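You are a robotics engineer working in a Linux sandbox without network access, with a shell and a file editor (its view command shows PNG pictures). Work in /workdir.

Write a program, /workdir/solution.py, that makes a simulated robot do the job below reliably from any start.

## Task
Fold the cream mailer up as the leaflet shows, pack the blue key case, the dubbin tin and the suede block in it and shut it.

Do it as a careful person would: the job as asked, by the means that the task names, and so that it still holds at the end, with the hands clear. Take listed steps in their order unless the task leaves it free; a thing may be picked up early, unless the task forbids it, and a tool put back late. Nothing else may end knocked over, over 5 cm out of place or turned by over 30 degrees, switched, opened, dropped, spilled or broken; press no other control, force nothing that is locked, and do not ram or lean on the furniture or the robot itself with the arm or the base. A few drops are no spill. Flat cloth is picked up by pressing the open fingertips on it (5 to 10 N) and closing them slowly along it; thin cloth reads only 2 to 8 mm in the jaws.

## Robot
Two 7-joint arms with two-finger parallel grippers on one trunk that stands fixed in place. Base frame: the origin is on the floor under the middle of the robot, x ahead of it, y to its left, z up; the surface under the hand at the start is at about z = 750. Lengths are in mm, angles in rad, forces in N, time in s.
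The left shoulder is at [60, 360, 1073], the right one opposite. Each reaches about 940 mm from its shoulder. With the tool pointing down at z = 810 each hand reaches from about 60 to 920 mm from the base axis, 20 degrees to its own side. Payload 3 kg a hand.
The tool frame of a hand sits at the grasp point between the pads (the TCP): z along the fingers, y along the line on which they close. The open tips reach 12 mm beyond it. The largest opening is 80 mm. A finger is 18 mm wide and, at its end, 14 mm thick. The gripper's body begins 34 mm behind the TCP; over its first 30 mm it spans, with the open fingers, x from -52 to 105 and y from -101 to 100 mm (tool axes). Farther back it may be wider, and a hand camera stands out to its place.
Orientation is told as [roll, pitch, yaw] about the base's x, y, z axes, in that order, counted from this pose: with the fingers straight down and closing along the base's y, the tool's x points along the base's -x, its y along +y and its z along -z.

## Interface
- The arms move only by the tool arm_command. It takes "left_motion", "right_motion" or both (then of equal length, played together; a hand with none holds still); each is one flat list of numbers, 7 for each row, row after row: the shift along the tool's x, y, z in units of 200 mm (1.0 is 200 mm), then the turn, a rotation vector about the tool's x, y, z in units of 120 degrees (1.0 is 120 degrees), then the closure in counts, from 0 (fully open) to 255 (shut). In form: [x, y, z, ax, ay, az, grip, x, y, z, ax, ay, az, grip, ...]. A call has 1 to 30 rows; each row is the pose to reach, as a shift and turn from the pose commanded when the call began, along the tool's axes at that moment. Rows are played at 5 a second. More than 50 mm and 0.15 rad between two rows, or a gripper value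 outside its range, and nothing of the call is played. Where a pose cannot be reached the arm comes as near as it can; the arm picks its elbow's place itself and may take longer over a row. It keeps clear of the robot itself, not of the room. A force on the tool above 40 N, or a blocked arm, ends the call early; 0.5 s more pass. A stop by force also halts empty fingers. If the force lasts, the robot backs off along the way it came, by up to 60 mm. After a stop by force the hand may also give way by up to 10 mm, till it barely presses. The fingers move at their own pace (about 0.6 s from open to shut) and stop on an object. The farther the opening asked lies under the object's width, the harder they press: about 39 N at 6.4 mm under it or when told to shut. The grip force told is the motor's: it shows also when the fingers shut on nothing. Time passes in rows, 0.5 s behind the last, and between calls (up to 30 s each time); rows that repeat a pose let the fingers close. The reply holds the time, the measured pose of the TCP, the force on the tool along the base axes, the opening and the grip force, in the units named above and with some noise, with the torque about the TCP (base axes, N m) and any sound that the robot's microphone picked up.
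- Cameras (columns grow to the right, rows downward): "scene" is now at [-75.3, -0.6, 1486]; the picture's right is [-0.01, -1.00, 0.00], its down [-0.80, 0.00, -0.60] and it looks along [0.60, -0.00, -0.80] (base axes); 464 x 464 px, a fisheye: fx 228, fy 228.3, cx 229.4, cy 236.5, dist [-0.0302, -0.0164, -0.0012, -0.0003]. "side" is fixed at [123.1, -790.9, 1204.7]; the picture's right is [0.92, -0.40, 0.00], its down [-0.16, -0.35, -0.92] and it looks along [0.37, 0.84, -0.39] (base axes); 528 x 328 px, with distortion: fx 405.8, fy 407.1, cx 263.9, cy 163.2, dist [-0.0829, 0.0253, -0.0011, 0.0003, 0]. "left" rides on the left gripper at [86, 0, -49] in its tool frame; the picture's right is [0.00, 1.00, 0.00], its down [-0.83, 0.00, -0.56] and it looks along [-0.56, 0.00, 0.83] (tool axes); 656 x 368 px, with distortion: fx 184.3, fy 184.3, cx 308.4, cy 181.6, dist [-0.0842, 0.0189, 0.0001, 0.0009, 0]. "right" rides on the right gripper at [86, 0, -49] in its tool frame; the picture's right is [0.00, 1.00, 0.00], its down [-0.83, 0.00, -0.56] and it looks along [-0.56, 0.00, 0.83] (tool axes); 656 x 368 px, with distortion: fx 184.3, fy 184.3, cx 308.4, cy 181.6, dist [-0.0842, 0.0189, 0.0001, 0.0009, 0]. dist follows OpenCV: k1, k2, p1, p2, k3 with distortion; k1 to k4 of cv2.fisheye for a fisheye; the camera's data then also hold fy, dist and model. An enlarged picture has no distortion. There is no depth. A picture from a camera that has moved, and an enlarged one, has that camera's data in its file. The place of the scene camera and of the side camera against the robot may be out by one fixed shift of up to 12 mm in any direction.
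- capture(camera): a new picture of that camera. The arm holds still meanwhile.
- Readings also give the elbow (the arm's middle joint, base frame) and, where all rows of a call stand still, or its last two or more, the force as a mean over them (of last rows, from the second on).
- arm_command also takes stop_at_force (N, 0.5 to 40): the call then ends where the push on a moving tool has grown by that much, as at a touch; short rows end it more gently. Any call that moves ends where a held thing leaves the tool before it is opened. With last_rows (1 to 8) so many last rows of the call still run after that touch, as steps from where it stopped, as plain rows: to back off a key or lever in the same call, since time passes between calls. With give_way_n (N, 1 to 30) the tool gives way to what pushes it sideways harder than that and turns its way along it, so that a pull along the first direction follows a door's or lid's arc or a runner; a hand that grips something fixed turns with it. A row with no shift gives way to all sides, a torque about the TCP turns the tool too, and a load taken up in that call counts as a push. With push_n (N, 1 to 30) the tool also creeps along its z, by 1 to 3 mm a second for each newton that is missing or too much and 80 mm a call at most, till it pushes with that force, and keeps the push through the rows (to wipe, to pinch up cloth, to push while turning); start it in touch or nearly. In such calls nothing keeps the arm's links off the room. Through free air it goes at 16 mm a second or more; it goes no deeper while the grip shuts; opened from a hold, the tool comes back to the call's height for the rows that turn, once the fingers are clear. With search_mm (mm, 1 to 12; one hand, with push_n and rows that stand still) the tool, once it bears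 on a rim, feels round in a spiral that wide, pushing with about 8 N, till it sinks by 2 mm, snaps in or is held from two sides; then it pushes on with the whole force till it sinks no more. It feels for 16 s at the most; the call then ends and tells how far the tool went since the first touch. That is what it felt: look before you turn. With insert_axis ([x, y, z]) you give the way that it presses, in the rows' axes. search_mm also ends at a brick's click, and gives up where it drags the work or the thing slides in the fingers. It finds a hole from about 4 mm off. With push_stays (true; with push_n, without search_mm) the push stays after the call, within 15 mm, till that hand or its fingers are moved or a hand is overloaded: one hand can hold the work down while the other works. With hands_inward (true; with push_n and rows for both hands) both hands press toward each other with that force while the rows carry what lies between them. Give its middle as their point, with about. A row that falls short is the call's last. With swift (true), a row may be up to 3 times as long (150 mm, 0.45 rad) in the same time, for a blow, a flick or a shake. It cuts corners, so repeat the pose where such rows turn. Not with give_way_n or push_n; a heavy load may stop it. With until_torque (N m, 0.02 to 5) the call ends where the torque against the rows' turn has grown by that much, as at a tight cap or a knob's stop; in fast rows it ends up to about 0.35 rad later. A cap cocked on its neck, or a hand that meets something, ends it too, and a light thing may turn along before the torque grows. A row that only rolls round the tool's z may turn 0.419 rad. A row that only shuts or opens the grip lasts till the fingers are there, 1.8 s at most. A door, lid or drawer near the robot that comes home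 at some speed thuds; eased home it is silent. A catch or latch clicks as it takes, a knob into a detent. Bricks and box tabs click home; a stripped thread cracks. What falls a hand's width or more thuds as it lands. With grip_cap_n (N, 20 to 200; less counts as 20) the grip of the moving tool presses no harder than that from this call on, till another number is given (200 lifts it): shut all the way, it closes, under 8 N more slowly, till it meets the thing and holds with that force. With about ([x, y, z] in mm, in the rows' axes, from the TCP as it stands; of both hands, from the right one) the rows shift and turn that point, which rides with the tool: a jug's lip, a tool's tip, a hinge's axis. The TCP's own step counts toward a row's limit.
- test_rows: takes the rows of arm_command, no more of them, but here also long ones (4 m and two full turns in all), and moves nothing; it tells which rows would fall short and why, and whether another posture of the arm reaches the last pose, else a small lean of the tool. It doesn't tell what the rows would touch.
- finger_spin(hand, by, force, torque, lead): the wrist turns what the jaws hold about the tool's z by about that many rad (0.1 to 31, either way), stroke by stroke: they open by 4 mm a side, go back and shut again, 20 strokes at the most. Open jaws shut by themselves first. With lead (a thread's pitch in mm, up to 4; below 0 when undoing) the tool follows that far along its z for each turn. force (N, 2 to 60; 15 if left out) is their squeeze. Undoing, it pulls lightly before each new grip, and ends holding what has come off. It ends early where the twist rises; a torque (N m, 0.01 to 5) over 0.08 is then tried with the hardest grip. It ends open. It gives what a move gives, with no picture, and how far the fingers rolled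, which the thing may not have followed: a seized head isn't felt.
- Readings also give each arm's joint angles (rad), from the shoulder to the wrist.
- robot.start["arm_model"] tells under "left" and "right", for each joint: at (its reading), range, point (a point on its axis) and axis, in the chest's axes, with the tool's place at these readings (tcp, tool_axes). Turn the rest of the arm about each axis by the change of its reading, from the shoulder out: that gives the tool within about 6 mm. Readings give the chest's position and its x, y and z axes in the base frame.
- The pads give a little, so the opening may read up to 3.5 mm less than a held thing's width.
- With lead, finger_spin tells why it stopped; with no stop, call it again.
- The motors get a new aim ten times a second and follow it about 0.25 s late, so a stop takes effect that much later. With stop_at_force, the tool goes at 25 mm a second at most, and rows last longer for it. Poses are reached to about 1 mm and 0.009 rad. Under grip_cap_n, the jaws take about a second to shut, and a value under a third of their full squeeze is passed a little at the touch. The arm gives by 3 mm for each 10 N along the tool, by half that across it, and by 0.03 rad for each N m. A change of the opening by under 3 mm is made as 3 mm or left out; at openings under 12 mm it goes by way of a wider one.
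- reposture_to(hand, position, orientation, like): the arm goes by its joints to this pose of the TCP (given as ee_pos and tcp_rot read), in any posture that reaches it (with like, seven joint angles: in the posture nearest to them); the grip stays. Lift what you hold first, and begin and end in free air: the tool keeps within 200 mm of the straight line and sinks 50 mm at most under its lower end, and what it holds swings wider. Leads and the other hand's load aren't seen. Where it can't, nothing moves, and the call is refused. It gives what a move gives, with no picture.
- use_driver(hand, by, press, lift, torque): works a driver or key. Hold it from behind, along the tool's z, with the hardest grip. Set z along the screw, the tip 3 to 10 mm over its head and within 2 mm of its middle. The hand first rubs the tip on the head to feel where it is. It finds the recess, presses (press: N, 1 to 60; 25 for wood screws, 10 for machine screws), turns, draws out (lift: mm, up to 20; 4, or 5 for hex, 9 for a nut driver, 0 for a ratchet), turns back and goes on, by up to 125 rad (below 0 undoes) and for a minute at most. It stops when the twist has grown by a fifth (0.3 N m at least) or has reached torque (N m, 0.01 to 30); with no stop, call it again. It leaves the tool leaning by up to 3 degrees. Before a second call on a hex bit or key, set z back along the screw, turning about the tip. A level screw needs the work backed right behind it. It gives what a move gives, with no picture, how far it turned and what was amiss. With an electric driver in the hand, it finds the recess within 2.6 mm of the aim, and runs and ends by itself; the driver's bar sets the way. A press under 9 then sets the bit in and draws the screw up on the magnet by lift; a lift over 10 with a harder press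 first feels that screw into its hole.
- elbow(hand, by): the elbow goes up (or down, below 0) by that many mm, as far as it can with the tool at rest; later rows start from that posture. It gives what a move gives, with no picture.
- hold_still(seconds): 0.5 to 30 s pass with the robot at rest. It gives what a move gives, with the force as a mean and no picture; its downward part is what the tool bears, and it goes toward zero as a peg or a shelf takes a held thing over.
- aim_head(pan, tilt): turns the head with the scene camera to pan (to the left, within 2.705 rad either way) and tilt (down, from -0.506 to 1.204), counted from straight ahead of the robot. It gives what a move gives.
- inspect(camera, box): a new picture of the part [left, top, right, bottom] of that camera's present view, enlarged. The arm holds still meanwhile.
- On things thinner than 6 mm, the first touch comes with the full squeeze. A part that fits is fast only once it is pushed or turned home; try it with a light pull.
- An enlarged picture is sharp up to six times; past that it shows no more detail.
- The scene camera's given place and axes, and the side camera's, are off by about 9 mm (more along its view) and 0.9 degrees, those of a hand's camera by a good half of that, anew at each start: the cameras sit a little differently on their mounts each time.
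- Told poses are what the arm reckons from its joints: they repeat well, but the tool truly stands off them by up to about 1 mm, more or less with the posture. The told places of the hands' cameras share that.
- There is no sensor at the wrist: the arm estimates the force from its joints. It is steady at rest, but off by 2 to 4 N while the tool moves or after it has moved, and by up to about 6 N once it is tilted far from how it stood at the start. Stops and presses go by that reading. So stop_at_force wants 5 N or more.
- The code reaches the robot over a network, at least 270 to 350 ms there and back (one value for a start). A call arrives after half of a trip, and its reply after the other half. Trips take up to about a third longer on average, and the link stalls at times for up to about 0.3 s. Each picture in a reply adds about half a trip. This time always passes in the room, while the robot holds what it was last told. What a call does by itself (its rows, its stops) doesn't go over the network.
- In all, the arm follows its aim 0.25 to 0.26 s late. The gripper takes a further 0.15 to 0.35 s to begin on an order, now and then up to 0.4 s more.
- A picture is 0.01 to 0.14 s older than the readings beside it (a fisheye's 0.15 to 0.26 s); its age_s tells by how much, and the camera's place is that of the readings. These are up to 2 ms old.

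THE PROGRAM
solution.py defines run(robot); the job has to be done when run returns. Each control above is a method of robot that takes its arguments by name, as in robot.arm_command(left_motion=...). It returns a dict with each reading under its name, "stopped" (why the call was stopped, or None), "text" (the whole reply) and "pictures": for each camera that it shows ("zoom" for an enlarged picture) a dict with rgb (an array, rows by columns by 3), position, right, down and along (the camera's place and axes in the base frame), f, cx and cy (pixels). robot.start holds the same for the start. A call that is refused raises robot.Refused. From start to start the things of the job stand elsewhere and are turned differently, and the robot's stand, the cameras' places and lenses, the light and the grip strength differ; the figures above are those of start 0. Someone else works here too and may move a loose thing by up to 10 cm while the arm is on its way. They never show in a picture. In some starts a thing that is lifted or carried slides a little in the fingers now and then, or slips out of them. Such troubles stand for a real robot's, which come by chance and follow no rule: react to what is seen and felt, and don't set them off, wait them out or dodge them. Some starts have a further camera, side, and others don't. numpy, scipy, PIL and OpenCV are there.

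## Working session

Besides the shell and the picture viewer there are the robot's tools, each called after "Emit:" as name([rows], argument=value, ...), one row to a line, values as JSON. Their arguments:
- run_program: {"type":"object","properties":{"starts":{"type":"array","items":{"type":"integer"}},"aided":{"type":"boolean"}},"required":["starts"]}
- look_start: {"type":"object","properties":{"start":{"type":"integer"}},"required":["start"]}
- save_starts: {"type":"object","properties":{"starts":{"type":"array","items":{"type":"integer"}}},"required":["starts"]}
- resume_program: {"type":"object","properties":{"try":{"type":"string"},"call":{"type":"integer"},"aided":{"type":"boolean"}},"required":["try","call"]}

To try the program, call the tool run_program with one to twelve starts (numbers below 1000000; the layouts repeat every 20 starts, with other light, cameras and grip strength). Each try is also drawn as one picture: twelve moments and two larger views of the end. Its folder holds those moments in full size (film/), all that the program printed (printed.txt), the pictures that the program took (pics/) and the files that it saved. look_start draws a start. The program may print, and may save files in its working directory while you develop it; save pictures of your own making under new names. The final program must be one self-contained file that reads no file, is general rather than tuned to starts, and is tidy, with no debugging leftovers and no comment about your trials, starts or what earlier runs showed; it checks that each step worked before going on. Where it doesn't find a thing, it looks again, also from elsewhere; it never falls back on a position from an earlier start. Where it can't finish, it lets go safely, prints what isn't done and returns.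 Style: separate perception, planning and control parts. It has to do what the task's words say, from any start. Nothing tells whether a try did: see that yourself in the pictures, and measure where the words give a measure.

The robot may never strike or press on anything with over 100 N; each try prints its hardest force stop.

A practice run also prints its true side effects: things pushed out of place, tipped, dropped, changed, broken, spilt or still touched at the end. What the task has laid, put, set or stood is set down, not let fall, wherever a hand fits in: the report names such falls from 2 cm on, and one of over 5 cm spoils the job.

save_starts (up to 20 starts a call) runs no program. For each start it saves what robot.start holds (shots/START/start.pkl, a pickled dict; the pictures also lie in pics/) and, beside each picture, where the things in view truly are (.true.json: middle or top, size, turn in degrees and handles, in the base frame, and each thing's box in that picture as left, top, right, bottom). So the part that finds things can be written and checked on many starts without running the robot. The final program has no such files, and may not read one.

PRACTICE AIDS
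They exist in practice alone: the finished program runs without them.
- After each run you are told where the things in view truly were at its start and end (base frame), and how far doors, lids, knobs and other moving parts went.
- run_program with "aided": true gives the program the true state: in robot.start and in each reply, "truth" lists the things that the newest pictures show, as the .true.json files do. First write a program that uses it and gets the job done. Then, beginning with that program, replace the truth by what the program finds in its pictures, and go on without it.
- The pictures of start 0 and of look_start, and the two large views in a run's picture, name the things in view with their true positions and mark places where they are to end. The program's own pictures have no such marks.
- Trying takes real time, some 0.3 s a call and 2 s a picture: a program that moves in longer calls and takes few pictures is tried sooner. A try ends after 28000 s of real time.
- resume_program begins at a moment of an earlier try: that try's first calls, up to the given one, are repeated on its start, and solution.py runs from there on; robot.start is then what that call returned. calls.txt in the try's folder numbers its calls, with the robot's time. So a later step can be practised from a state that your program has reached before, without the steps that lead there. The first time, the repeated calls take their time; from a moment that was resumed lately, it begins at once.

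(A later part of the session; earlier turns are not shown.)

```bash
cd /workdir && f=$(find runs/053_start51 -name log.txt); grep -n "" $f | sed -n 1,400p | awk -F: '$1>0' | grep -n -E "STEP|step" | head; wc $f
```

```text
1:1:== STEP 0 look the table over (call 0)
11:11:== STEP 1 clear the work place (call 20)
31:31:== STEP 2 stand the front wall up (call 41)
139:139:== STEP 3 stand the back wall up (call 191)
  345  6903 34473 runs/053_start51/log.txt
```

```bash
cd /workdir && f=$(find runs/053_start51 -name log.txt); sed -n 139,260p $f | cut -c1-190
```

```text
== STEP 3 stand the back wall up (call 191)
#192 406s stand_by:1525 R(-117.2 -187.0 387.2)(-2 2 1) w79.6 | (0 0 2) y0 t0 F=59 
#193 408s reposture right (-4 -25 5 134 18 72 -95) (21 -26 -16 134 8 70 -87) (21 -26 -16 133 8 70 -87) 
#195 412s draw:1914 R(15.8 -65.9 149.6)(-1 -1 1) w79.6 | (0 0 2) y0 t0 F=59 
   look 1s s0.83 at (624.7 -132.5 -9.5) err (-0.2 -0.3 -0.3) F=58
#199 418s draw:1917 R(35.7 -55.9 36.1)(-0 0 5) w2.7 g44 | (2 2 2) y0 t0 F=89 
#200 425s draw:1919 R(-262.5 56.0 36.0)(1 0 10) w2.7 g44 | (-212 99 1) y-81 t0 F=88 
#201 429s draw:1923 R(34.2 -56.4 132.0)(0 -1 -1) w64.0 | (0 7 2) y1 t0 F=59 
   look 2s s0.80 at (436.3 0.2 -89.6) err (-0.2 -0.5 -0.5) F=58
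#205 436s stand_by:1525 R(298.8 40.5 387.4)(-1 0 1) w80.0 | (0 1 2) y1 t0  
   look 2s s0.79 at (436.8 0.4 -89.6) err (-0.4 -0.2 -0.6) F=58
#210 445s reposture left (47 -33 -38 134 -6 70 -75) (-17 -26 16 133 23 74 -99) (-15 -26 14 133 22 74 -98) 
#212 448s hold_flat:1935 L(-202.5 -1.6 72.2)(0 -0 -3) w70.0 | (0 0 2) y1 t0 F=59 
#213 451s hold_flat:1936 L(-204.0 0.1 5.0)(0 -3 12) w69.9 | (0 0 2) y1 t0 F=59 
#214 452s hold_flat:1937 L(-204.0 0.1 4.9)(1 -4 18) w69.9 | (0 0 2) y1 t0 F=59 
#216 457s crease:1960 L(-204.0 0.2 4.9)(1 -4 18) w69.9 R(35.8 -79.3 90.2)(0 -0 0) w30.1 | (0 0 2) y1 t0 F=59 
#217 461s crease:1961 L(-203.9 0.5 4.7)(1 -3 18) w69.9 R(35.2 -9.5 42.6)(-0 -2 4) w30.4 | (0 2 1) y1 t0 F=126 
#218 462s crease:1962 L(-203.9 0.5 4.7)(1 -3 18) w69.9 R(34.7 -3.9 38.1)(-0 -2 6) w30.4 | (0 2 1) y1 t0 F=135 
#219 464s crease:1962 L(-203.9 0.5 4.7)(1 -3 18) w70.0 R(34.9 -1.5 35.3)(1 -5 8) w30.6 g2 | (0 2 1) y1 t0 F=138 lf=-4 rf=-4 
#220 465s crease:1962 L(-204.0 0.6 4.8)(1 -2 17) w69.9 R(34.9 1.4 32.2)(2 -8 13) w30.9 g4 | (0 2 1) y1 t0 F=142 lf=-11 rf=-11 
#221 468s crease:1963 L(-204.0 0.6 4.7)(0 -3 17) w70.0 R(35.4 -62.7 109.9)(-1 -0 -1) w30.1 | (0 2 2) y1 t0 F=79 
#222 472s stand_by:1525 L(-204.0 0.6 4.7)(1 -3 18) w70.0 R(295.9 41.2 389.3)(-2 -1 -1) w80.0 | (0 2 2) y1 t0 F=79 
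   look 2s s0.82 at (439.5 0.6 -89.0) err (-0.6 0.3 -0.2) F=78
#226 478s reposture right (3 -25 -1 133 15 72 -92) (21 -26 -16 134 8 70 -87) (21 -26 -16 134 8 70 -86) 
#228 482s lift:1892 L(-203.9 -0.0 4.8)(0 -2 17) w70.0 R(30.0 235.8 149.2)(-0 0 0) w80.0 | (1 -0 2) y0 t0 F=79 
   look 2s s0.84 at (439.2 0.9 -89.1) err (-1.0 -0.0 -0.2) F=78
#232 491s lever:1867 L(-203.6 0.0 4.8)(-0 -2 17) w70.0 R(-20.2 244.2 3.2)(4 0 15) w71.5 g2 | (1 -2 2) y0 t0 T=1 
#233 492s lever:1872 L(-203.6 0.0 4.8)(-0 -2 16) w70.0 R(-20.3 244.7 2.3)(4 -0 21) w71.5 g3 | (1 -2 2) y0 t0  
#234 493s lever:1872 L(-203.7 0.0 4.8)(-0 -1 16) w70.0 R(-20.4 244.7 2.1)(3 -1 24) w71.5 g3 | (1 -2 2) y0 t0  
#235 495s lever:1875 L(-203.7 0.0 4.8)(-0 -1 16) w70.0 R(-20.3 245.0 2.1)(5 -2 25) w70.3 g11 | (1 -2 2) y0 t0  
#236 497s lever:1881 L(-203.6 0.1 4.8)(-0 -1 16) w70.0 R(-20.5 242.2 12.9)(3 1 22) w67.3 | (1 -1 2) y0 t0  
#237 500s lever:1885 L(-203.7 0.1 4.7)(-1 -3 18) w70.0 R(29.7 237.1 150.9)(-1 1 -0) w77.5 | (1 -2 2) y0 t0 F=79 
   look 2s s0.83 at (437.0 1.2 -89.6) err (-1.3 -0.4 -0.6) F=79
#241 508s stand_by:1525 L(-203.3 0.4 4.7)(0 -2 16) w70.0 R(297.5 40.2 387.9)(0 -1 2) w77.5 | (1 0 2) y1 t0 F=79 
#243 512s lift:1892 L(-203.3 0.5 4.8)(1 -2 17) w70.0 R(30.2 236.7 149.5)(-0 1 1) w77.5 | (1 0 2) y1 t0 F=79 
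   look 2s s0.83 at (437.0 1.2 -89.6) err (-1.2 -0.3 -0.5) F=79
#247 520s lever:1867 L(-203.4 0.6 4.8)(0 -2 16) w70.0 R(-19.3 246.4 3.6)(2 -1 16) w70.8 g2 | (1 -0 2) y1 t0 T=1 
#248 522s lever:1872 L(-203.4 0.6 4.8)(-0 -1 16) w70.0 R(-19.5 246.4 2.2)(3 -1 20) w70.8 | (1 -0 2) y1 t0  
#249 523s lever:1872 L(-203.4 0.6 4.8)(-0 -1 16) w70.0 R(-19.6 246.4 2.0)(4 -2 24) w71.0 | (1 -0 2) y1 t0  
#250 524s lever:1872 L(-203.4 0.6 4.8)(-0 -1 16) w70.0 R(-19.6 246.4 2.1)(2 -0 25) w70.8 | (1 -0 2) y1 t0  
#251 525s lever:1872 L(-203.4 0.6 4.8)(0 -1 16) w70.0 R(-19.6 246.5 2.4)(2 0 26) w70.8 | (1 -0 2) y1 t0 T=1 
#252 527s lever:1872 L(-203.4 0.6 4.8)(-0 -1 16) w70.0 R(-19.6 246.5 2.1)(2 -1 26) w70.8 | (1 -0 2) y1 t0  
#253 528s lever:1875 L(-203.4 0.6 4.8)(-1 -1 16) w70.0 R(-19.7 246.3 2.1)(0 -1 26) w70.2 g16 | (1 -0 2) y1 t0  
#254 531s lever:1881 L(-203.4 0.6 4.8)(-0 -1 16) w70.0 R(-19.7 244.5 12.5)(3 3 25) w68.7 g10 | (1 -0 2) y1 t0 T=21 
#255 532s lever:1881 L(-203.4 0.6 4.8)(0 -1 16) w70.0 R(-19.4 242.3 17.4)(0 1 27) w67.3 g4 | (1 -0 2) y1 t0 T=31 
#256 534s lever:1881 L(-203.4 0.6 4.8)(1 -1 16) w70.0 R(-19.5 239.7 22.1)(1 1 24) w65.0 g7 | (1 -0 2) y1 t0 T=40 
#257 536s lever:1881 L(-203.6 1.0 4.7)(1 -1 16) w70.0 R(-20.0 238.0 26.1)(2 2 27) w65.5 | (1 1 2) y1 t0 T=18 
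#258 539s lever:1885 L(-203.6 0.7 4.6)(0 -2 16) w70.0 R(30.0 237.6 150.1)(-0 -1 -1) w77.8 | (1 -1 2) y-0 t0 F=79 T=18 
   look 2s s0.82 at (435.9 1.4 -90.0) err (-1.2 0.3 -0.1) F=79 T=20[+2]
#262 547s stand_by:1525 L(-203.4 0.4 4.6)(1 -2 17) w70.0 R(297.1 44.3 390.3)(-0 -0 2) w77.8 | (1 0 2) y0 t0 F=79 T=18 
#264 552s swing:1970 L(-203.4 0.5 4.6)(1 -2 17) w70.0 R(30.4 237.4 151.4)(-0 1 -0) w77.8 | (1 0 2) y0 t0 F=79 T=18 
#265 559s swing:1971 L(-203.5 -0.1 4.7)(-0 -4 18) w70.0 R(19.7 -45.3 189.0)(0 1 1) w44.1 | (0 -6 2) y-1 t0 F=79 L=47 T=27 
#266 562s swing:1971 L(-203.5 -0.1 4.7)(-0 -3 17) w70.0 R(20.1 -65.2 156.4)(-1 0 2) w0.0 g34 | (0 -6 1) y-1 t0 F=79 L=60 T=28 
#267 564s swing:1972 R(17.9 32.1 50.4)(-0 2 2) w0.0 g34 | (0 18 1) y4 t0 B=49 F=62 L=135 T=15 lW=-2 rW=-2 !! stopped in row 9 (left hand): the force on the tool passed its limit at 40 N (the
#268 566s press_again:1484 L(-202.5 1.1 4.8)(-2 -1 17) w70.0 | (0 18 1) y4 t0 B=49 F=62 L=134 T=16 lW=-2 rW=-2 
#269 568s back_off:1603 L(-202.1 1.5 4.6)(-1 -0 17) w70.0 R(17.2 30.3 58.0)(-1 -2 3) w24.4 | (0 21 1) y5 t0 B=42 F=62 L=137 T=16 lW=-4 rW=-4 
#270 570s back_off:1603 L(-202.1 1.5 4.6)(-2 -0 16) w70.0 R(18.1 65.8 186.8)(-1 -0 0) w25.1 | (0 21 2) y5 t0 B=38 L=80 T=16 lW=-1 rW=-1 
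   look 12s s0.64 at (457.0 1.3 -85.0) err (-0.2 -0.2 -0.0) B=40 F=56 L=78 T=20[+3] lI=-2[-2] lO=1 lW=-2 lb=10[+10] rI=-1
   look 13s s0.62 at (456.9 1.1 -85.1) err (-0.0 -0.1 -0.1) B=40 F=55 L=78 T=20[+3] lI=-2 lO=1 lW=-2 lb=8[+8]
#279 604s stand_by:1525 L(-203.1 -2.1 4.6)(-0 1 17) w70.0 R(298.3 -1.3 388.6)(-0 -2 -0) w79.8 | (0 0 2) y0 t0 B=38 F=62 L=80 T=16 lW=-1 
#281 608s swing:1970 L(-203.1 -2.1 4.6)(1 1 17) w70.0 R(29.9 237.0 149.1)(-1 -1 1) w79.8 | (0 0 2) y0 t0 B=38 L=80 T=16 lW=-1 rW=-1 
#282 616s swing:1971 L(-203.1 -2.1 4.6)(-0 1 16) w70.0 R(20.0 -46.0 188.8)(-0 1 1) w43.8 | (0 0 2) y0 t0 F=62 L=80 T=17 lW=-1 rW=-1 
#283 619s swing:1971 L(-203.1 -2.1 4.6)(-0 1 17) w70.0 R(20.1 -65.5 155.7)(-0 1 2) w0.0 g34 | (0 0 2) y0 t0 F=62 L=89 T=17 lW=-1 rW=-1 
#284 621s swing:1972 R(16.7 -1.8 117.2)(-2 3 4) w9.9 | (-3 26 2) y3 t0 F=62 L=116 T=23 lW=-1 lb=1 rW=-1 !! stopped in row 6 (right hand): the force on the tool passed its limit at 75 N (the 
#285 623s press_again:1484 L(-203.2 -1.4 3.6)(-0 4 14) w70.3 | (-3 27 2) y3 t0 F=63 L=116 T=20 lW=-1 lb=1 rW=-1 
#286 624s back_off:1603 L(-203.2 -1.4 3.6)(-0 4 13) w70.3 g2 R(17.3 -4.9 123.7)(-0 -1 6) w24.4 | (-2 28 2) y3 t0 F=63 L=118 T=22 lW=-1 lb=1 rW=-1 
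#287 626s back_off:1603 L(-203.2 -1.4 3.6)(-0 4 14) w70.3 g2 R(18.2 43.1 244.7)(-0 1 0) w25.1 | (-2 28 2) y3 t0 B=15 F=63 L=77 T=20 lW=-1 lb=1 rW=-1 
   look 12s s0.69 at (484.9 5.7 -82.0) err (0.2 -0.2 -0.1) B=15 F=61 L=76 T=22 lb=1 rI=-1
   look 14s s0.68 at (485.1 5.8 -82.0) err (0.1 0.1 -0.0) B=17 F=61 L=75 T=20
#296 662s stand_by:1525 L(-202.4 -19.1 3.6)(-1 4 14) w70.3 g2 R(298.1 -47.9 389.0)(-2 -0 -1) w80.0 | (-0 -0 2) y-0 t0 B=15 F=63 L=77 T=20 lb=1 
#297 665s reposture right (28 -27 -22 134 5 70 -83) (95 -79 -57 129 -50 96 -36) (92 -75 -57 130 -47 92 -39) 
#299 671s swing:1970 L(-202.4 -19.1 3.7)(1 2 12) w70.0 R(30.3 235.6 148.2)(-1 1 1) w80.0 | (-0 -0 2) y-0 t0 F=63 L=77 T=20 lb=1 
#300 678s swing:1971 L(-202.4 -19.1 3.7)(1 1 13) w70.0 R(20.0 -45.7 189.7)(-0 3 -1) w43.9 | (-0 -0 2) y-0 t0 F=63 L=78 T=20 lb=1 
#301 680s swing:1971 L(-202.4 -19.1 3.7)(1 1 12) w70.2 R(20.5 -64.9 157.1)(-1 1 -0) w0.0 g34 | (-0 -0 2) y-0 t0 F=63 L=75 T=20 lb=1 
#302 683s swing:1972 L(-202.4 -19.1 3.7)(1 2 12) w70.2 R(19.9 33.3 39.1)(-0 1 2) w0.0 g34 | (-0 1 2) y-0 t0 B=2 F=63 L=47 lb=1 rb=1 
#303 685s swing:1973 L(-202.4 -19.1 3.7)(1 2 12) w70.2 R(20.0 29.5 34.7)(0 1 -0) w0.0 g35 | (-0 1 2) y-0 t0 B=6 F=63 L=52 lb=1 rb=1 
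#304 686s swing:1973 L(-202.4 -19.1 3.7)(1 2 12) w70.2 R(20.2 25.4 30.4)(0 0 -0) w0.0 g34 | (-0 1 2) y-0 t0 B=6 F=63 L=53 lb=1 rb=1 
#305 688s swing:1973 L(-202.4 -19.1 3.7)(1 1 12) w70.2 g2 R(19.7 23.3 25.8)(-0 1 0) w0.0 g34 | (-0 1 2) y-0 t0 B=6 F=63 L=53 lb=1 rb=1 
#306 689s swing:1973 L(-202.4 -19.1 3.7)(1 2 12) w70.2 R(20.2 20.6 22.0)(-2 0 1) w0.0 g34 | (-0 1 2) y-0 t0 B=6 F=63 L=53 lb=1 rb=1 
#307 692s swing:1974 L(-202.4 -19.0 3.7)(1 2 12) w70.2 R(21.6 101.9 77.9)(-3 2 -1) w0.0 g34 | (0 3 2) y1 t0 B=1 L=22 T=19 lb=1 rb=1 right hand out of reach, approached as far as the arm can:
#308 693s back_off:1603 L(-202.4 -19.0 3.7)(1 2 12) w70.2 R(20.8 101.3 84.2)(-2 2 0) w25.1 | (0 3 2) y1 t0 B=2 L=24 T=19 lb=1 rb=1 
#309 694s back_off:1603 L(-202.4 -19.0 3.7)(1 2 12) w70.2 R(20.4 102.6 86.6)(-1 2 -0) w25.1 | (0 3 2) y1 t0 B=2 L=24 T=19 lb=1 rb=1 right hand out of reach, approached as far as the arm can:
   look 13s s0.71 at (488.3 6.4 -81.2) err (-0.3 0.1 -0.2) B=3 F=63 L=24 T=16[-3] lW=-1 rI=-1 rW=-1 rb=1
TROUBLE Failed('the back wall does not stand')
#314 712s back_off:1603 L(-202.1 -20.4 8.5)(0 -1 -3) w80.0 | (0 1 10) y0 t8 B=7 L=29 T=19 lb=1 rb=1 
#315 714s back_off:1603 L(-216.6 -20.2 147.1)(1 1 -2) w80.0 | (1 2 10) y0 t9 B=8 L=29 T=19 lb=1 rb=1 
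#316 716s back_off:1603 R(22.6 99.4 92.5)(-1 3 -1) w49.9 | (1 2 10) y0 t9 B=8 L=31 T=19 lb=1 rb=1 
#317 717s back_off:1603 R(22.7 99.6 93.6)(-0 2 -1) w49.9 | (1 2 10) y0 t8 B=8 L=31 T=19 lb=1 rb=1 right hand out of reach, approached as far as the arm can: row 1 (row 1: the arm is stretche
#318 721s stand_by:1525 L(-288.4 36.6 388.0)(1 -0 -3) w80.0 R(299.2 -53.8 387.7)(-1 -0 -0) w80.0 | (0 1 2) y0 t0 T=19 lb=1 
   look 13s s0.75 at (489.3 6.3 -81.0) err (-0.3 0.4 -0.0) B=9 F=62 L=32 T=19
   blue key case by scene(2) at (533 303 0) err (1.0 0.2 0.0) z 8.0 tilt 0 local (-286 88)
   dubbin tin by scene(2) at (461 -380 -2) err (-1.0 0.5 -17.0) z 8.0 tilt 0 local (378 -87)
   suede block by scene(2) at (782 -345 90) err (-2.0 0.0 0.5) z 8.0 tilt 0 local (393 236)
#330 750s draw:1914 R(14.1 -65.2 151.3)(-2 1 -0) w80.0 | (0 -0 2) y0 t0 B=8 F=63 L=32 rb=1 
   look 2s s0.73 at (489.0 6.4 -81.1) err (-0.4 0.1 -0.2) B=8 F=61 L=34 T=19
#334 757s draw:1917 R(36.0 -55.6 31.3)(-1 -0 0) w2.5 g44 | (3 1 2) y0 t1 B=11 F=89 lb=1 
#335 760s draw:1919 R(24.1 -120.1 31.5)(-0 1 3) w2.5 g44 | (-1 -60 2) y-9 t1 B=11 F=89 lb=1 
#336 763s draw:1923 R(34.7 -56.5 130.5)(-1 1 -1) w64.5 | (2 -0 2) y0 t0 B=11 F=79 L=35 
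   look 2s s0.72 at (431.3 -1.2 -90.2) err (-0.8 1.1 -0.2) B=10 F=77 L=38[+2] T=19
#340 771s stand_by:1525 R(297.0 49.3 387.4)(-2 -0 0) w80.0 | (1 -1 2) y0 t0 lb=1 
   look 2s s0.76 at (430.7 -1.4 -90.2) err (-0.5 0.7 -0.2) B=12 F=78 L=34 T=19
#346 780s hold_flat:1935 L(-202.8 0.1 71.8)(1 -1 -1) w70.0 | (1 -1 2) y0 t0 B=11 F=79 L=35 T=19 lb=1 
#347 783s hold_flat:1936 L(-203.7 -0.3 5.0)(1 -3 12) w70.0 | (1 -1 2) y0 t0 B=11 F=79 L=35 T=19 lb=1 
#348 784s hold_flat:1937 L(-203.7 -0.3 4.9)(1 -4 15) w70.0 | (1 -1 2) y0 t0 B=11 F=79 L=35 T=19 lb=1 
#349 786s reposture right (39 -30 -32 134 -1 69 -79) (21 -26 -16 134 8 70 -87) (21 -26 -16 134 8 70 -87) 
#351 790s lift:1892 L(-203.7 -0.2 4.9)(1 -4 16) w70.0 R(30.0 236.0 148.7)(-2 0 0) w80.0 | (1 -1 2) y0 t0 B=11 F=79 L=35 T=19 lb=1 
   look 1s s0.75 at (430.9 -1.0 -90.3) err (-1.0 0.7 -0.3) B=12 F=78 L=35 T=19
#355 797s lever:1867 L(-203.3 -0.8 4.9)(1 -3 15) w70.0 R(-19.4 243.0 7.4)(4 -0 14) w68.2 | (1 -1 2) y0 t0 T=26 lb=1 
#356 799s lever:1872 L(-203.3 -0.8 4.9)(1 -3 15) w70.0 R(-19.5 243.1 6.9)(4 -2 20) w68.4 g2 | (1 -1 2) y0 t0 T=25 lb=1 
#357 800s lever:1872 L(-203.3 -0.7 4.9)(1 -3 15) w70.0 R(-19.8 243.4 7.0)(4 -1 24) w68.2 | (1 -1 2) y0 t0 T=25 lb=1 
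#358 801s lever:1872 L(-203.4 -0.7 4.9)(1 -2 15) w70.0 R(-19.8 243.4 7.0)(3 -1 25) w68.2 | (1 -1 2) y0 t0 T=25 lb=1 
#359 803s lever:1875 L(-203.4 -0.7 4.9)(1 -2 15) w70.0 R(-19.8 243.3 7.3)(3 -1 26) w67.6 g13 | (1 -1 2) y0 t0 T=25 lb=1 
#360 805s lever:1881 L(-203.4 -0.7 4.9)(1 -2 14) w70.0 R(-19.7 240.8 13.6)(2 -0 23) w65.4 g2 | (1 -1 2) y0 t0 T=39 lb=1 
#361 806s lever:1881 L(-203.4 -0.7 4.9)(1 -2 14) w70.0 R(-19.8 238.5 17.8)(2 -1 28) w62.8 g6 | (1 -1 2) y0 t0 T=48 lb=1 
#362 808s lever:1881 L(-203.3 -0.7 4.9)(1 -2 14) w70.0 R(-19.8 236.0 21.6)(3 -2 26) w58.9 g5 | (1 -1 2) y0 t0 T=57 lb=1 
#363 809s lever:1881 L(-203.3 -0.7 4.9)(1 -2 14) w70.0 R(-19.9 232.7 24.7)(2 -2 28) w55.6 g3 | (1 -1 2) y0 t0 T=67 lb=1 
#364 813s lever:1885 L(-203.4 -0.5 4.9)(1 -4 16) w70.0 R(30.2 236.9 151.1)(-1 -0 0) w77.8 | (1 -2 2) y0 t0 B=6 F=79 L=14 T=31 lb=1 
   look 1s s0.54 at (429.9 -1.0 -90.6) err (-1.1 0.4 -0.5) B=6 F=78 L=35[+21] T=45[+14]
#368 820s stand_by:1525 L(-203.2 -0.6 4.9)(1 -4 15) w70.0 R(293.4 53.6 389.7)(-2 1 -1) w77.8 | (1 -1 2) y1 t0 B=6 F=79 L=14 T=31 lb=1 
#370 824s swing:1970 L(-203.2 -0.6 4.9)(2 -3 16) w70.0 R(31.1 236.9 149.0)(-2 -2 0) w77.8 | (1 -1 2) y1 t0 B=6 F=79 L=14 T=31 lb=1 
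#371 831s swing:1971 L(-203.0 -0.6 4.8)(1 -2 15) w70.0 R(18.3 -50.9 179.5)(-3 1 2) w44.2 | (1 -1 2) y1 t0 B=16 F=79 L=32 lb=1 
#372 834s swing:1971 L(-203.0 -0.5 4.8)(1 -3 15) w70.0 R(18.4 -68.8 145.0)(-0 -1 2) w0.0 g34 | (1 -1 2) y1 t0 B=16 F=79 lb=1 
```

```bash
cd /workdir && for s in 41 42 43 44 45 46 47 48 49 51 54 59; do f=$(find runs/053_start$s -name log.txt); echo "-- $s"; grep -E " swing:19(70|71|72)" $f | head -4 | sed -E 's/L\([^)]*\)\([^)]*\) w[0-9.]+ //' | cut -c1-150; done
```

```text
-- 41
#186 368s swing:1970 R(31.7 237.4 150.0)(1 0 0) w78.4 | (-1 -1 2) y-1 t0 F=79 T=23 
#187 375s swing:1971 R(18.9 -45.8 189.0)(3 3 2) w43.8 | (-1 -2 2) y-1 t0 B=104 F=79 L=9 T=28 
#188 378s swing:1971 R(18.7 -66.0 156.2)(4 -1 4) w0.0 g20 | (-1 -2 2) y-1 t0 F=79 L=7 T=26 
#189 381s swing:1972 R(19.1 34.7 38.6)(2 1 3) w0.0 g20 | (-1 0 2) y0 t0 B=129 F=79 L=1 
-- 42
#176 352s swing:1970 R(30.3 238.0 149.7)(0 -0 1) w78.5 | (1 -1 2) y0 t0 F=78 T=28 
#177 360s swing:1971 R(20.9 -47.1 185.6)(-1 0 1) w43.7 | (1 -1 2) y0 t0 B=105 F=78 L=9 T=33 
#178 362s swing:1971 R(20.8 -67.0 152.1)(-0 -0 1) w0.0 g18 | (1 -1 2) y0 t0 F=78 L=7 T=29 
#179 365s swing:1972 R(20.5 34.3 37.9)(-0 -0 1) w0.0 g18 | (-0 2 1) y0 t0 B=131 F=78 L=1 
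-- 43
#354 724s swing:1970 R(30.7 238.1 148.6)(2 -3 0) w78.2 | (1 1 2) y-0 t0 F=79 T=22 
#355 732s swing:1971 R(21.9 -45.4 188.0)(1 2 4) w44.2 | (1 0 1) y-0 t0 B=105 F=79 L=9 T=27 
#356 735s swing:1971 R(21.9 -65.5 155.2)(1 -1 3) w0.0 g27 | (1 0 1) y-0 t0 F=79 L=7 T=25 
#357 737s swing:1972 R(21.2 34.1 38.5)(-0 1 4) w0.0 g27 | (1 6 1) y1 t0 B=133 F=79 L=1 
-- 44
#176 378s swing:1970 R(29.4 236.9 150.0)(-1 -1 -1) w78.3 | (1 0 2) y-0 t0 F=82 T=23 lf=-5 
#177 385s swing:1971 R(18.4 -46.4 189.3)(-1 0 0) w43.5 | (1 -1 2) y-0 t0 B=104 F=82 L=9 T=28 lf=-5 
#178 388s swing:1971 R(18.8 -66.0 155.9)(-3 -2 3) w0.0 g19 | (1 -1 1) y-0 t0 F=82 L=7 T=26 lf=-5 rf=-5 
#179 390s swing:1972 R(18.8 34.7 40.1)(-1 0 4) w0.0 g19 | (-1 8 1) y2 t0 B=135 F=82 L=2 lf=-5 
-- 45
#177 363s swing:1970 R(30.3 237.5 149.4)(0 1 1) w77.9 | (1 -1 2) y0 t0 F=79 T=22 
#178 370s swing:1971 R(20.8 -46.5 186.9)(1 1 0) w44.5 | (1 -1 2) y0 t0 B=105 F=79 L=9 T=27 
#179 372s swing:1971 R(21.0 -65.8 153.2)(1 -3 3) w0.0 g17 | (1 -1 2) y0 t0 F=79 L=7 T=26 
#180 375s swing:1972 R(20.4 34.9 38.4)(-1 -2 6) w0.0 g17 | (1 -1 1) y0 t0 B=129 F=79 
-- 46
#172 344s swing:1970 R(30.8 236.6 149.3)(0 1 -2) w77.9 | (0 2 2) y0 t0 F=82 T=28 lf=-6 
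#173 351s swing:1971 R(20.5 -46.9 187.3)(0 1 2) w44.1 | (0 1 1) y0 t0 B=104 F=82 L=9 T=34 lf=-6 
#174 353s swing:1971 R(20.4 -66.6 153.6)(-1 -2 4) w0.0 g25 | (0 1 1) y0 t0 F=82 L=9 T=34 lf=-6 rf=-6 
#175 356s swing:1972 R(19.8 34.7 41.0)(-1 -0 7) w0.0 g26 | (-1 13 1) y3 t0 B=136 F=82 L=3 lb=-1 lf=-6 rb=-1 
-- 47
#247 526s swing:1970 R(29.7 237.1 149.8)(-1 1 -2) w77.7 | (-1 -1 2) y0 t0 F=82 T=20 lf=-5 
#248 534s swing:1971 R(19.4 -45.8 188.5)(-3 1 0) w43.9 | (-1 -3 2) y0 t0 B=105 F=81 L=9 T=25 lf=-5 
#249 537s swing:1971 R(19.8 -65.6 156.2)(-1 -4 -0) w0.0 g32 | (-1 -3 1) y0 t0 F=81 L=7 T=23 lf=-5 rf=-5 
#250 539s swing:1972 R(20.0 34.3 38.5)(-3 1 1) w0.0 g32 | (-1 -2 1) y0 t0 B=128 F=81 L=1 lf=-5 
-- 48
#206 398s swing:1970 R(30.5 236.5 149.0)(3 0 1) w78.1 | (1 -0 2) y0 t0 F=76 T=22 
#207 405s swing:1971 R(18.8 -45.9 189.0)(1 -0 2) w44.5 | (1 -1 2) y0 t0 B=104 F=76 L=9 T=27 
#208 408s swing:1971 R(19.6 -65.2 156.2)(-1 -0 3) w0.0 g19 | (1 -1 2) y0 t0 F=76 L=7 T=25 
#209 410s swing:1972 R(19.7 34.1 39.9)(1 0 5) w0.0 g20 | (1 1 1) y0 t0 B=129 F=76 
-- 49
#189 390s swing:1970 R(30.5 237.1 148.5)(-1 1 1) w77.9 | (-0 0 2) y0 t0 F=79 T=21 
#190 397s swing:1971 R(21.5 -44.1 189.5)(0 0 1) w44.3 | (1 -1 2) y0 t0 B=104 F=79 L=9 T=27 
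#191 400s swing:1971 R(20.9 -64.7 156.7)(-1 1 2) w0.0 g15 | (1 -1 2) y0 t0 F=79 L=7 T=24 
#192 403s swing:1972 R(21.6 34.6 39.2)(-2 3 2) w0.0 g16 | (1 -1 2) y0 t0 B=127 F=79 L=1 
-- 51
#264 552s swing:1970 R(30.4 237.4 151.4)(-0 1 -0) w77.8 | (1 0 2) y0 t0 F=79 T=18 
#265 559s swing:1971 R(19.7 -45.3 189.0)(0 1 1) w44.1 | (0 -6 2) y-1 t0 F=79 L=47 T=27 
#266 562s swing:1971 R(20.1 -65.2 156.4)(-1 0 2) w0.0 g34 | (0 -6 1) y-1 t0 F=79 L=60 T=28 
#267 564s swing:1972 R(17.9 32.1 50.4)(-0 2 2) w0.0 g34 | (0 18 1) y4 t0 B=49 F=62 L=135 T=15 lW=-2 rW=-2 !! stopped in row 9 (left hand): the force o
-- 54
#182 374s swing:1970 R(29.6 236.8 148.6)(1 1 -1) w78.0 | (1 -2 2) y-0 t0 F=80 T=24 lf=-1 
#183 381s swing:1971 R(21.2 -46.1 188.9)(1 2 2) w44.2 | (1 -2 2) y-0 t0 B=104 F=80 L=9 T=29 lf=-1 
#184 384s swing:1971 R(21.2 -66.1 155.3)(-0 0 2) w0.0 g19 | (1 -2 2) y-0 t0 F=80 L=7 T=27 lf=-1 rf=-1 
#185 387s swing:1972 R(20.5 35.0 40.0)(-1 0 3) w0.0 g18 | (1 -2 1) y-0 t0 B=126 F=80 L=1 lf=-1 
-- 59
#224 484s swing:1970 R(29.3 236.3 149.3)(-0 -1 -1) w77.8 | (-1 -1 2) y0 t0 F=79 T=20 
#225 492s swing:1971 R(20.7 -45.1 189.2)(-0 -1 1) w43.9 | (0 -2 2) y-1 t0 B=104 F=79 L=9 T=26 
#226 494s swing:1971 R(20.9 -64.9 155.8)(-1 -2 1) w0.0 g33 | (0 -2 2) y-1 t0 F=79 L=7 T=23 
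#227 497s swing:1972 R(21.1 34.7 38.9)(-2 1 1) w0.0 g32 | (0 -2 2) y-1 t0 B=127 F=79 L=1 
```

```bash
cd /workdir && ls runs/053_start51 | grep -v pkl; ls runs/053_start51/film | head -20; sed -n 262,268p runs/053_start51/calls.txt | cut -c1-200
```

```text
calls.txt
film
film.png
log.txt
pics
printed.txt
solution.py
00_0s.png
01_34s.png
02_75s.png
03_113s.png
04_168s.png
05_254s.png
06_332s.png
07_461s.png
08_662s.png
09_824s.png
10_963s.png
11_1087s.png
262 546.9 s arm_command
263 548.0 s test_rows
264 552.0 s arm_command
265 558.9 s arm_command
266 561.5 s arm_command
267 564.4 s arm_command
268 566.0 s arm_command
```

```bash
cd /workdir && f=$(find runs/053_start49 -name log.txt); n=$(grep -n "STEP 6" $f | cut -d: -f1); sed -n "$((n-22)),$((n+48))p" $f | cut -c1-230
```

```text
#289 626s leave_front:2016 L(-108.7 -55.3 124.1)(1 -2 -2) w55.8 | (-3 1 1) y1 t0 B=68 F=79 lb=79 lf=87 rI=1 rT=1 
#290 629s stand_by:1525 L(-208.3 -18.7 388.3)(-1 -0 -2) w79.7 | (-3 1 1) y1 t0 B=68 F=79 T=22 rI=1 rO=42 rT=1 rb=78 rf=85 
#291 633s stand_by:1525 R(384.6 -11.1 387.9)(-2 -1 -0) w79.9 | (-3 1 1) y1 t0 F=79 T=22 lb=79 lf=87 rI=1 
   look 5s s0.60 at (496.9 91.8 -90.4) err (0.1 0.0 -0.4) B=67 F=79 T=20 lb=80 lf=89 rO=41 rT=2 rb=78 rf=85
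#297 647s roll:2087 L(-200.1 -39.4 198.6)(-0 1 -1) w79.7 | (-0 0 1) y0 t0 B=68 F=79 T=22 lb=79 lf=87 rf=85 
#298 652s roll:2088 L(-88.0 -1.0 76.5)(3 -6 -1) w79.7 | (-0 0 1) y0 t0 B=68 F=79 T=22 lb=79 lf=87 rf=85 
#299 654s roll:2090 L(-88.2 -0.4 68.8)(1 -6 10) w39.1 | (-0 -1 1) y0 t0 B=85 F=86 T=22 lb=79 lf=87 rf=85 
#300 657s reposture right (48 -33 -39 134 -6 70 -75) (18 -26 -14 134 10 70 -88) (18 -26 -13 134 10 70 -88) 
#302 661s roll_and_lock:2058 L(-88.1 -0.2 68.7)(2 -4 8) w39.1 R(249.0 -21.1 160.1)(-2 0 2) w0.0 g15 | (-0 -1 1) y0 t0 B=85 F=86 lb=79 lf=87 rI=1 rT=1 
#303 665s roll_and_lock:2059 L(-88.3 -0.3 68.6)(2 -4 8) w38.9 R(95.1 -9.4 106.0)(-0 -2 0) w0.0 g16 | (-0 -1 2) y0 t0 lb=79 lf=87 rI=5 rO=90 rT=6 rb=90 rf=90 
#304 667s roll_and_lock:2060 R(80.8 -9.9 64.2)(-2 -0 0) w51.8 | (-0 0 1) y0 t0 lb=81 lf=89 rI=11 rO=90 rT=70 rb=90 rf=90 
#305 672s roll_and_lock:2061 R(88.0 -9.1 30.2)(-3 1 8) w11.7 g15 | (-1 0 1) y0 t0 F=87 lb=81 lf=90 rI=104 rO=89 rT=70 rb=89 rf=89 
#306 676s lock:2038 R(89.5 -9.6 19.7)(1 -5 9) w9.4 g12 | (-0 0 1) y0 t0 F=87 lb=80 lf=89 rI=108 rO=89 rT=71 rb=89 rf=89 
#307 679s lock:2042 R(89.3 -9.2 18.7)(-0 -2 5) w15.5 | (-0 0 1) y0 t0 F=87 lb=80 lf=89 rI=99 rO=90 rT=80 rb=89 rf=89 heard: click, click 
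#308 681s lock:2045 R(88.6 -9.3 17.4)(-0 -5 21) w15.5 | (-0 0 1) y0 t0 F=87 lb=80 lf=89 rI=91 rO=90 rT=89 rb=90 rf=90 
#309 682s lock:2046 R(88.5 -9.2 17.3)(1 -6 25) w15.5 | (-0 0 1) y0 t0 F=87 lb=80 lf=89 rI=90 rO=90 rT=89 rb=90 rf=90 
#310 684s lock:2046 R(88.4 -9.1 17.3)(3 -8 30) w15.5 | (-0 0 1) y0 t0 F=87 lb=80 lf=89 rI=90 rO=90 rT=90 rb=90 rf=90 
#311 687s roll_and_lock:2063 R(100.1 -20.4 107.9)(-2 -0 -0) w50.4 | (-0 0 1) y0 t0 lb=80 lf=89 rI=89 rO=89 rT=90 rb=89 rf=89 
#312 691s stand_by:1525 R(388.2 -14.1 387.0)(-1 -0 -0) w79.9 | (-0 0 1) y0 t0 B=86 F=87 T=22 lb=80 lf=89 rI=89 
#313 696s roll:2093 L(-199.8 -40.7 200.8)(-0 0 -3) w79.6 | (-0 0 1) y0 t0 B=87 F=87 T=22 lb=79 lf=87 rT=90 
#314 699s stand_by:1525 L(-205.0 -18.8 389.3)(1 -0 -2) w79.6 | (-0 0 1) y0 t0 B=87 F=87 T=22 lb=79 lf=87 
   look 8s s0.60 at (497.6 92.7 -90.0) err (-0.5 0.9 0.0) B=87 F=86 T=20 lb=80 lf=89 rI=78 rO=89 rT=100 rb=81 rf=89
== STEP 6 roll the left wall over (call 318)
#319 713s reposture right (41 -30 -33 134 -1 69 -78) (18 -26 -14 134 10 70 -88) (18 -26 -14 133 10 70 -88) 
#321 716s hold_front:2012 R(102.6 -60.8 122.8)(-2 -1 1) w54.0 | (1 -1 1) y0 t0 B=87 F=87 T=22 lf=87 rI=89 rO=89 rT=90 rb=89 rf=89 
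#322 719s hold_front:2013 R(59.9 -55.9 37.8)(-3 0 1) w2.9 g20 | (1 1 2) y0 t0 B=87 F=89 lb=79 lf=87 rI=89 rO=89 rT=90 rb=89 rf=89 
#324 723s raise_flat_wall:2023 L(-238.5 -10.8 89.8)(0 -3 -3) w0.0 g16 | (1 0 2) y0 t0 B=87 F=89 rI=89 rO=89 rT=90 rb=89 rf=89 
#325 725s raise_flat_wall:2024 L(-238.9 -9.8 46.5)(2 -2 -1) w0.0 g16 R(68.8 -55.4 43.8)(-2 -1 1) w2.9 g20 | (4 1 21) y0 t12 B=87 F=89 rI=89 rO=89 rT=90 rb=89 rf=89 
#326 726s raise_flat_wall:2026 L(-215.6 -9.6 44.7)(0 -1 -2) w0.0 g16 | (3 1 21) y0 t12 B=87 F=89 rI=89 rO=89 rT=90 rb=89 rf=89 
#327 728s raise_flat_wall:2027 L(-205.0 -9.4 44.5)(-1 -3 -1) w0.0 g16 R(60.1 -56.1 37.8)(1 -0 1) w2.9 g20 | (1 0 2) y0 t0 F=90 lI=8 lO=20 lT=9 lb=79 lf=87 rI=89 rO=89 rT=90 rb=89 rf=89 
#328 730s raise_flat_wall:2029 L(-94.0 -9.3 106.0)(0 -1 -2) w0.0 g16 | (1 0 2) y0 t0 F=90 lI=6 lO=90 lT=7 lf=89 rI=89 rO=89 rT=90 rb=89 rf=89 
#329 734s lift:2075 L(-249.1 -20.0 159.9)(0 1 -2) w0.0 g16 | (1 0 2) y0 t0 B=87 F=90 lI=1 lf=87 rI=89 rO=89 rT=90 rb=89 rf=89 
#330 736s leave_front:2016 R(109.9 -56.0 123.7)(-2 -1 0) w56.0 | (1 0 1) y0 t0 F=90 T=22 lI=1 lT=1 rI=89 rO=89 rT=90 rb=89 rf=89 
#331 740s stand_by:1525 R(391.2 -17.7 387.9)(-2 -1 1) w79.9 | (1 0 1) y0 t0 B=87 F=90 T=22 lI=1 lO=42 lT=1 lb=83 lf=87 rT=90 
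#332 743s stand_by:1525 L(-204.2 -17.9 388.5)(2 -0 -2) w79.7 | (1 0 1) y0 t0 B=87 F=90 T=22 lI=1 lO=42 lT=1 lb=83 lf=87 
   look 5s s0.59 at (498.5 91.6 -90.1) err (0.4 0.8 -0.0) B=88 F=89 T=20 lO=41 lT=2 lb=80 lf=89 rI=78 rO=89 rT=100 rb=81 rf=89
#338 755s hold_front:2012 R(102.0 -57.5 122.8)(-3 -1 3) w54.0 | (-0 -1 1) y0 t0 B=87 F=90 T=22 lf=87 rI=89 rO=89 rT=90 rb=89 rf=89 
#339 759s hold_front:2013 R(59.9 -56.2 37.4)(-1 -1 0) w2.9 g20 | (1 0 2) y0 t0 B=87 F=90 lb=83 lf=87 rI=89 rO=89 rT=90 rb=89 rf=89 
#340 761s reposture left (48 -34 -39 134 -6 69 -74) (21 -26 -17 134 8 70 -86) (21 -26 -17 134 8 70 -87) 
#342 765s roll_and_lock:2058 L(-250.8 -20.2 159.9)(0 1 -1) w0.0 g16 | (1 0 2) y0 t0 B=87 F=90 lI=1 lf=87 rI=89 rO=89 rT=90 rb=89 rf=89 
#343 769s roll_and_lock:2059 L(-94.4 -10.8 105.6)(0 -2 -3) w0.0 g16 | (1 0 2) y0 t0 F=90 lI=5 lO=90 lT=6 lf=90 rI=89 rO=89 rT=90 rb=89 rf=89 
#344 771s roll_and_lock:2060 L(-81.0 -10.6 62.3)(1 -1 1) w52.0 | (1 0 2) y0 t0 F=89 lI=11 lO=90 lT=72 lb=90 lf=90 rI=89 rO=89 rT=90 rf=89 
#345 777s roll_and_lock:2061 L(-89.5 -10.6 28.8)(2 3 4) w10.3 g14 | (-0 0 1) y0 t0 F=89 lI=108 lO=90 lT=69 lb=89 lf=89 rI=89 rO=89 rT=90 rb=89 rf=89 
#346 780s lock:2038 L(-89.3 -9.9 19.5)(1 -2 10) w13.1 g19 | (-0 0 1) y0 t0 F=89 lI=103 lO=89 lT=71 lb=89 lf=89 rI=89 rO=89 rT=90 rb=89 rf=89 
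#347 783s roll_and_lock:2063 L(-100.6 -21.1 109.1)(0 -0 -2) w50.2 | (-0 0 2) y0 t0 F=89 lI=58 lO=51 lT=52 lf=87 rI=89 rO=89 rT=90 rb=89 rf=89 
#348 787s stand_by:1525 L(-204.2 -18.6 388.5)(0 -1 -4) w79.9 | (-0 -1 2) y0 t0 B=88 F=89 lI=58 lf=87 rI=89 rO=89 rT=90 rb=89 rf=89 
#349 789s leave_front:2016 R(110.2 -56.6 123.5)(-1 -1 1) w56.3 | (-0 -1 1) y0 t0 B=88 F=89 T=22 lf=87 rI=89 rO=89 rT=90 rb=89 rf=89 
#350 792s stand_by:1525 R(390.4 -18.1 386.4)(-1 0 1) w79.9 | (-0 -1 1) y0 t0 B=88 F=89 T=22 lI=58 lO=51 lT=52 lb=85 lf=87 
   look 4s s0.64 at (499.3 91.5 -89.9) err (0.5 1.0 0.0) B=88 F=89 T=20 lI=53[-5] lO=50 lT=59[+6] lb=85 lf=89 rI=78 rO=89 rT=100 rb=81 rf=89
#356 804s hold_front:2012 R(101.9 -57.6 123.5)(-1 1 2) w54.0 | (-1 -1 1) y-0 t0 B=88 F=89 T=22 lf=87 rI=89 rO=89 rT=90 rb=89 rf=89 
#357 807s hold_front:2013 R(59.5 -55.9 37.2)(-1 -0 1) w2.9 g20 | (-1 1 2) y-0 t0 B=88 F=89 lI=58 lf=87 rI=89 rO=89 rT=90 rb=89 rf=89 
#359 812s roll_and_lock:2058 L(-250.0 -20.7 159.6)(1 0 -2) w0.0 g16 | (-1 1 2) y-0 t0 B=88 F=89 lT=52 lf=87 rI=89 rO=89 rT=90 rb=89 rf=89 
#360 815s roll_and_lock:2059 L(-95.3 -9.0 106.2)(1 -2 -3) w0.0 g15 | (-1 1 2) y-0 t0 F=89 lI=58 lO=50 lT=52 lf=87 rI=89 rO=89 rT=90 rb=89 rf=89 
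#361 817s roll_and_lock:2060 L(-82.8 -9.5 65.7)(-4 -2 7) w52.6 | (0 1 2) y-0 t0 F=89 lI=50 lO=49 lT=68 lb=84 lf=87 rI=89 rO=89 rT=90 rf=89 
#362 819s roll_and_lock:2061 L(-77.9 -7.3 63.5)(-1 2 2) w46.1 | (3 2 2) y-0 t0 F=89 lI=50 lO=52 lT=67 lb=95 lf=93 rI=89 rO=89 rT=89 rf=89 !! stopped in row 3 (left hand): the force on the tool passed its limit at 40 N (the reading
#363 821s press_again:1484 R(61.0 -55.5 37.9)(3 -1 1) w2.9 g20 | (2 2 2) y-0 t0 F=89 lI=52 lO=51 lT=66 lb=92 lf=89 rI=89 rO=89 rT=89 rf=89 
#364 822s roll_and_lock:2061 L(-78.3 -6.3 61.4)(-2 1 6) w42.7 | (2 2 2) y-0 t0 F=89 lI=50 lO=52 lT=67 lb=85 lf=88 rI=89 rO=89 rT=89 rf=89 !! stopped in row 3 (left hand): the force on the tool passed its limit at 43 N (the reading
#365 823s press_again:1484 R(61.0 -55.4 37.5)(2 -1 2) w2.9 g20 | (1 2 2) y-0 t0 F=90 lI=52 lO=50 lT=66 lb=85 lf=87 rI=89 rO=89 rT=89 rf=89 
#366 825s roll_and_lock:2061 L(-76.6 -4.8 58.9)(-0 -3 8) w50.6 | (1 3 2) y-0 t0 F=90 lI=43 lO=50 lT=74 lb=85 lf=87 rI=89 rO=89 rT=89 rf=89 !! stopped in row 2 (left hand): the force on the tool passed its limit at 56 N (the readin
#367 826s roll_and_lock:2061 L(-79.4 -3.4 59.1)(-4 -1 8) w38.5 g2 | (3 4 2) y-0 t0 F=90 lI=41 lO=50 lT=76 lb=90 lf=88 rI=89 rO=89 rT=89 rf=89 !! stopped in row 2 (left hand): the force on the tool passed its limit at 44 N (the rea
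#368 827s press_again:1484 R(61.1 -55.3 37.8)(2 -1 1) w2.9 g20 | (2 3 2) y-1 t0 F=90 lI=44 lO=49 lT=74 lb=87 lf=87 rI=89 rO=89 rT=89 rf=89 
#369 829s back_off:1603 L(-79.1 -3.9 63.3)(0 2 -0) w68.2 | (-1 2 2) y-0 t0 F=90 lI=46 lO=47 lT=58 lb=84 lf=87 rI=89 rO=89 rT=89 rf=89 
#370 831s back_off:1603 L(-75.3 -4.4 203.4)(1 2 -1) w68.2 | (-1 2 2) y-0 t0 B=88 F=90 L=-1 T=21 rI=89 rO=89 rT=89 rb=89 rf=89 
#371 832s back_off:1603 R(58.1 -55.5 43.2)(-0 0 -0) w27.9 | (-2 2 1) y-0 t0 B=88 F=90 L=-1 T=21 rI=89 rO=89 rT=89 rb=89 rf=89 
#372 834s back_off:1603 R(93.1 -56.1 174.2)(-0 1 1) w27.9 | (-2 2 1) y-0 t0 L=-1 T=21 lI=46 lT=53 rI=89 rO=89 rT=89 rb=89 rf=89 
   look 6s s0.58 at (501.2 92.9 -90.2) err (0.2 0.7 -0.2) B=87 F=89 T=18 lI=46 lO=46 lT=53 lW=2 lb=86 lf=88 rI=78[-11] rO=89 rT=100[+10] rb=81[-7] rf=89
#377 847s stand_by:1525 R(390.1 -20.5 387.5)(-2 -0 -0) w79.9 | (-0 -0 1) y0 t0 B=88 F=90 L=-1 T=21 lI=46 lO=47 lT=53 lb=84 lf=87 
#379 851s hold_front:2012 R(102.9 -56.3 122.4)(-2 -1 0) w54.0 | (-0 -0 1) y0 t0 F=90 L=-1 T=21 lI=46 rI=89 rO=89 rT=89 rb=89 rf=89 
#380 855s hold_front:2013 R(60.3 -56.1 38.1)(-2 1 1) w2.9 g20 | (1 1 2) y0 t0 B=88 F=90 T=21 rI=89 rO=89 rT=89 rb=89 rf=89 
#381 858s stand_by:1525 L(-203.8 -20.6 388.8)(1 -1 -2) w79.9 | (1 1 2) y0 t0 B=88 F=90 lb=84 lf=87 rI=89 rO=89 rT=89 rb=89 rf=89 
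#382 860s reposture left (39 -30 -32 133 -0 70 -79) (21 -26 -17 134 8 70 -86) (22 -26 -17 134 8 70 -86) 
```

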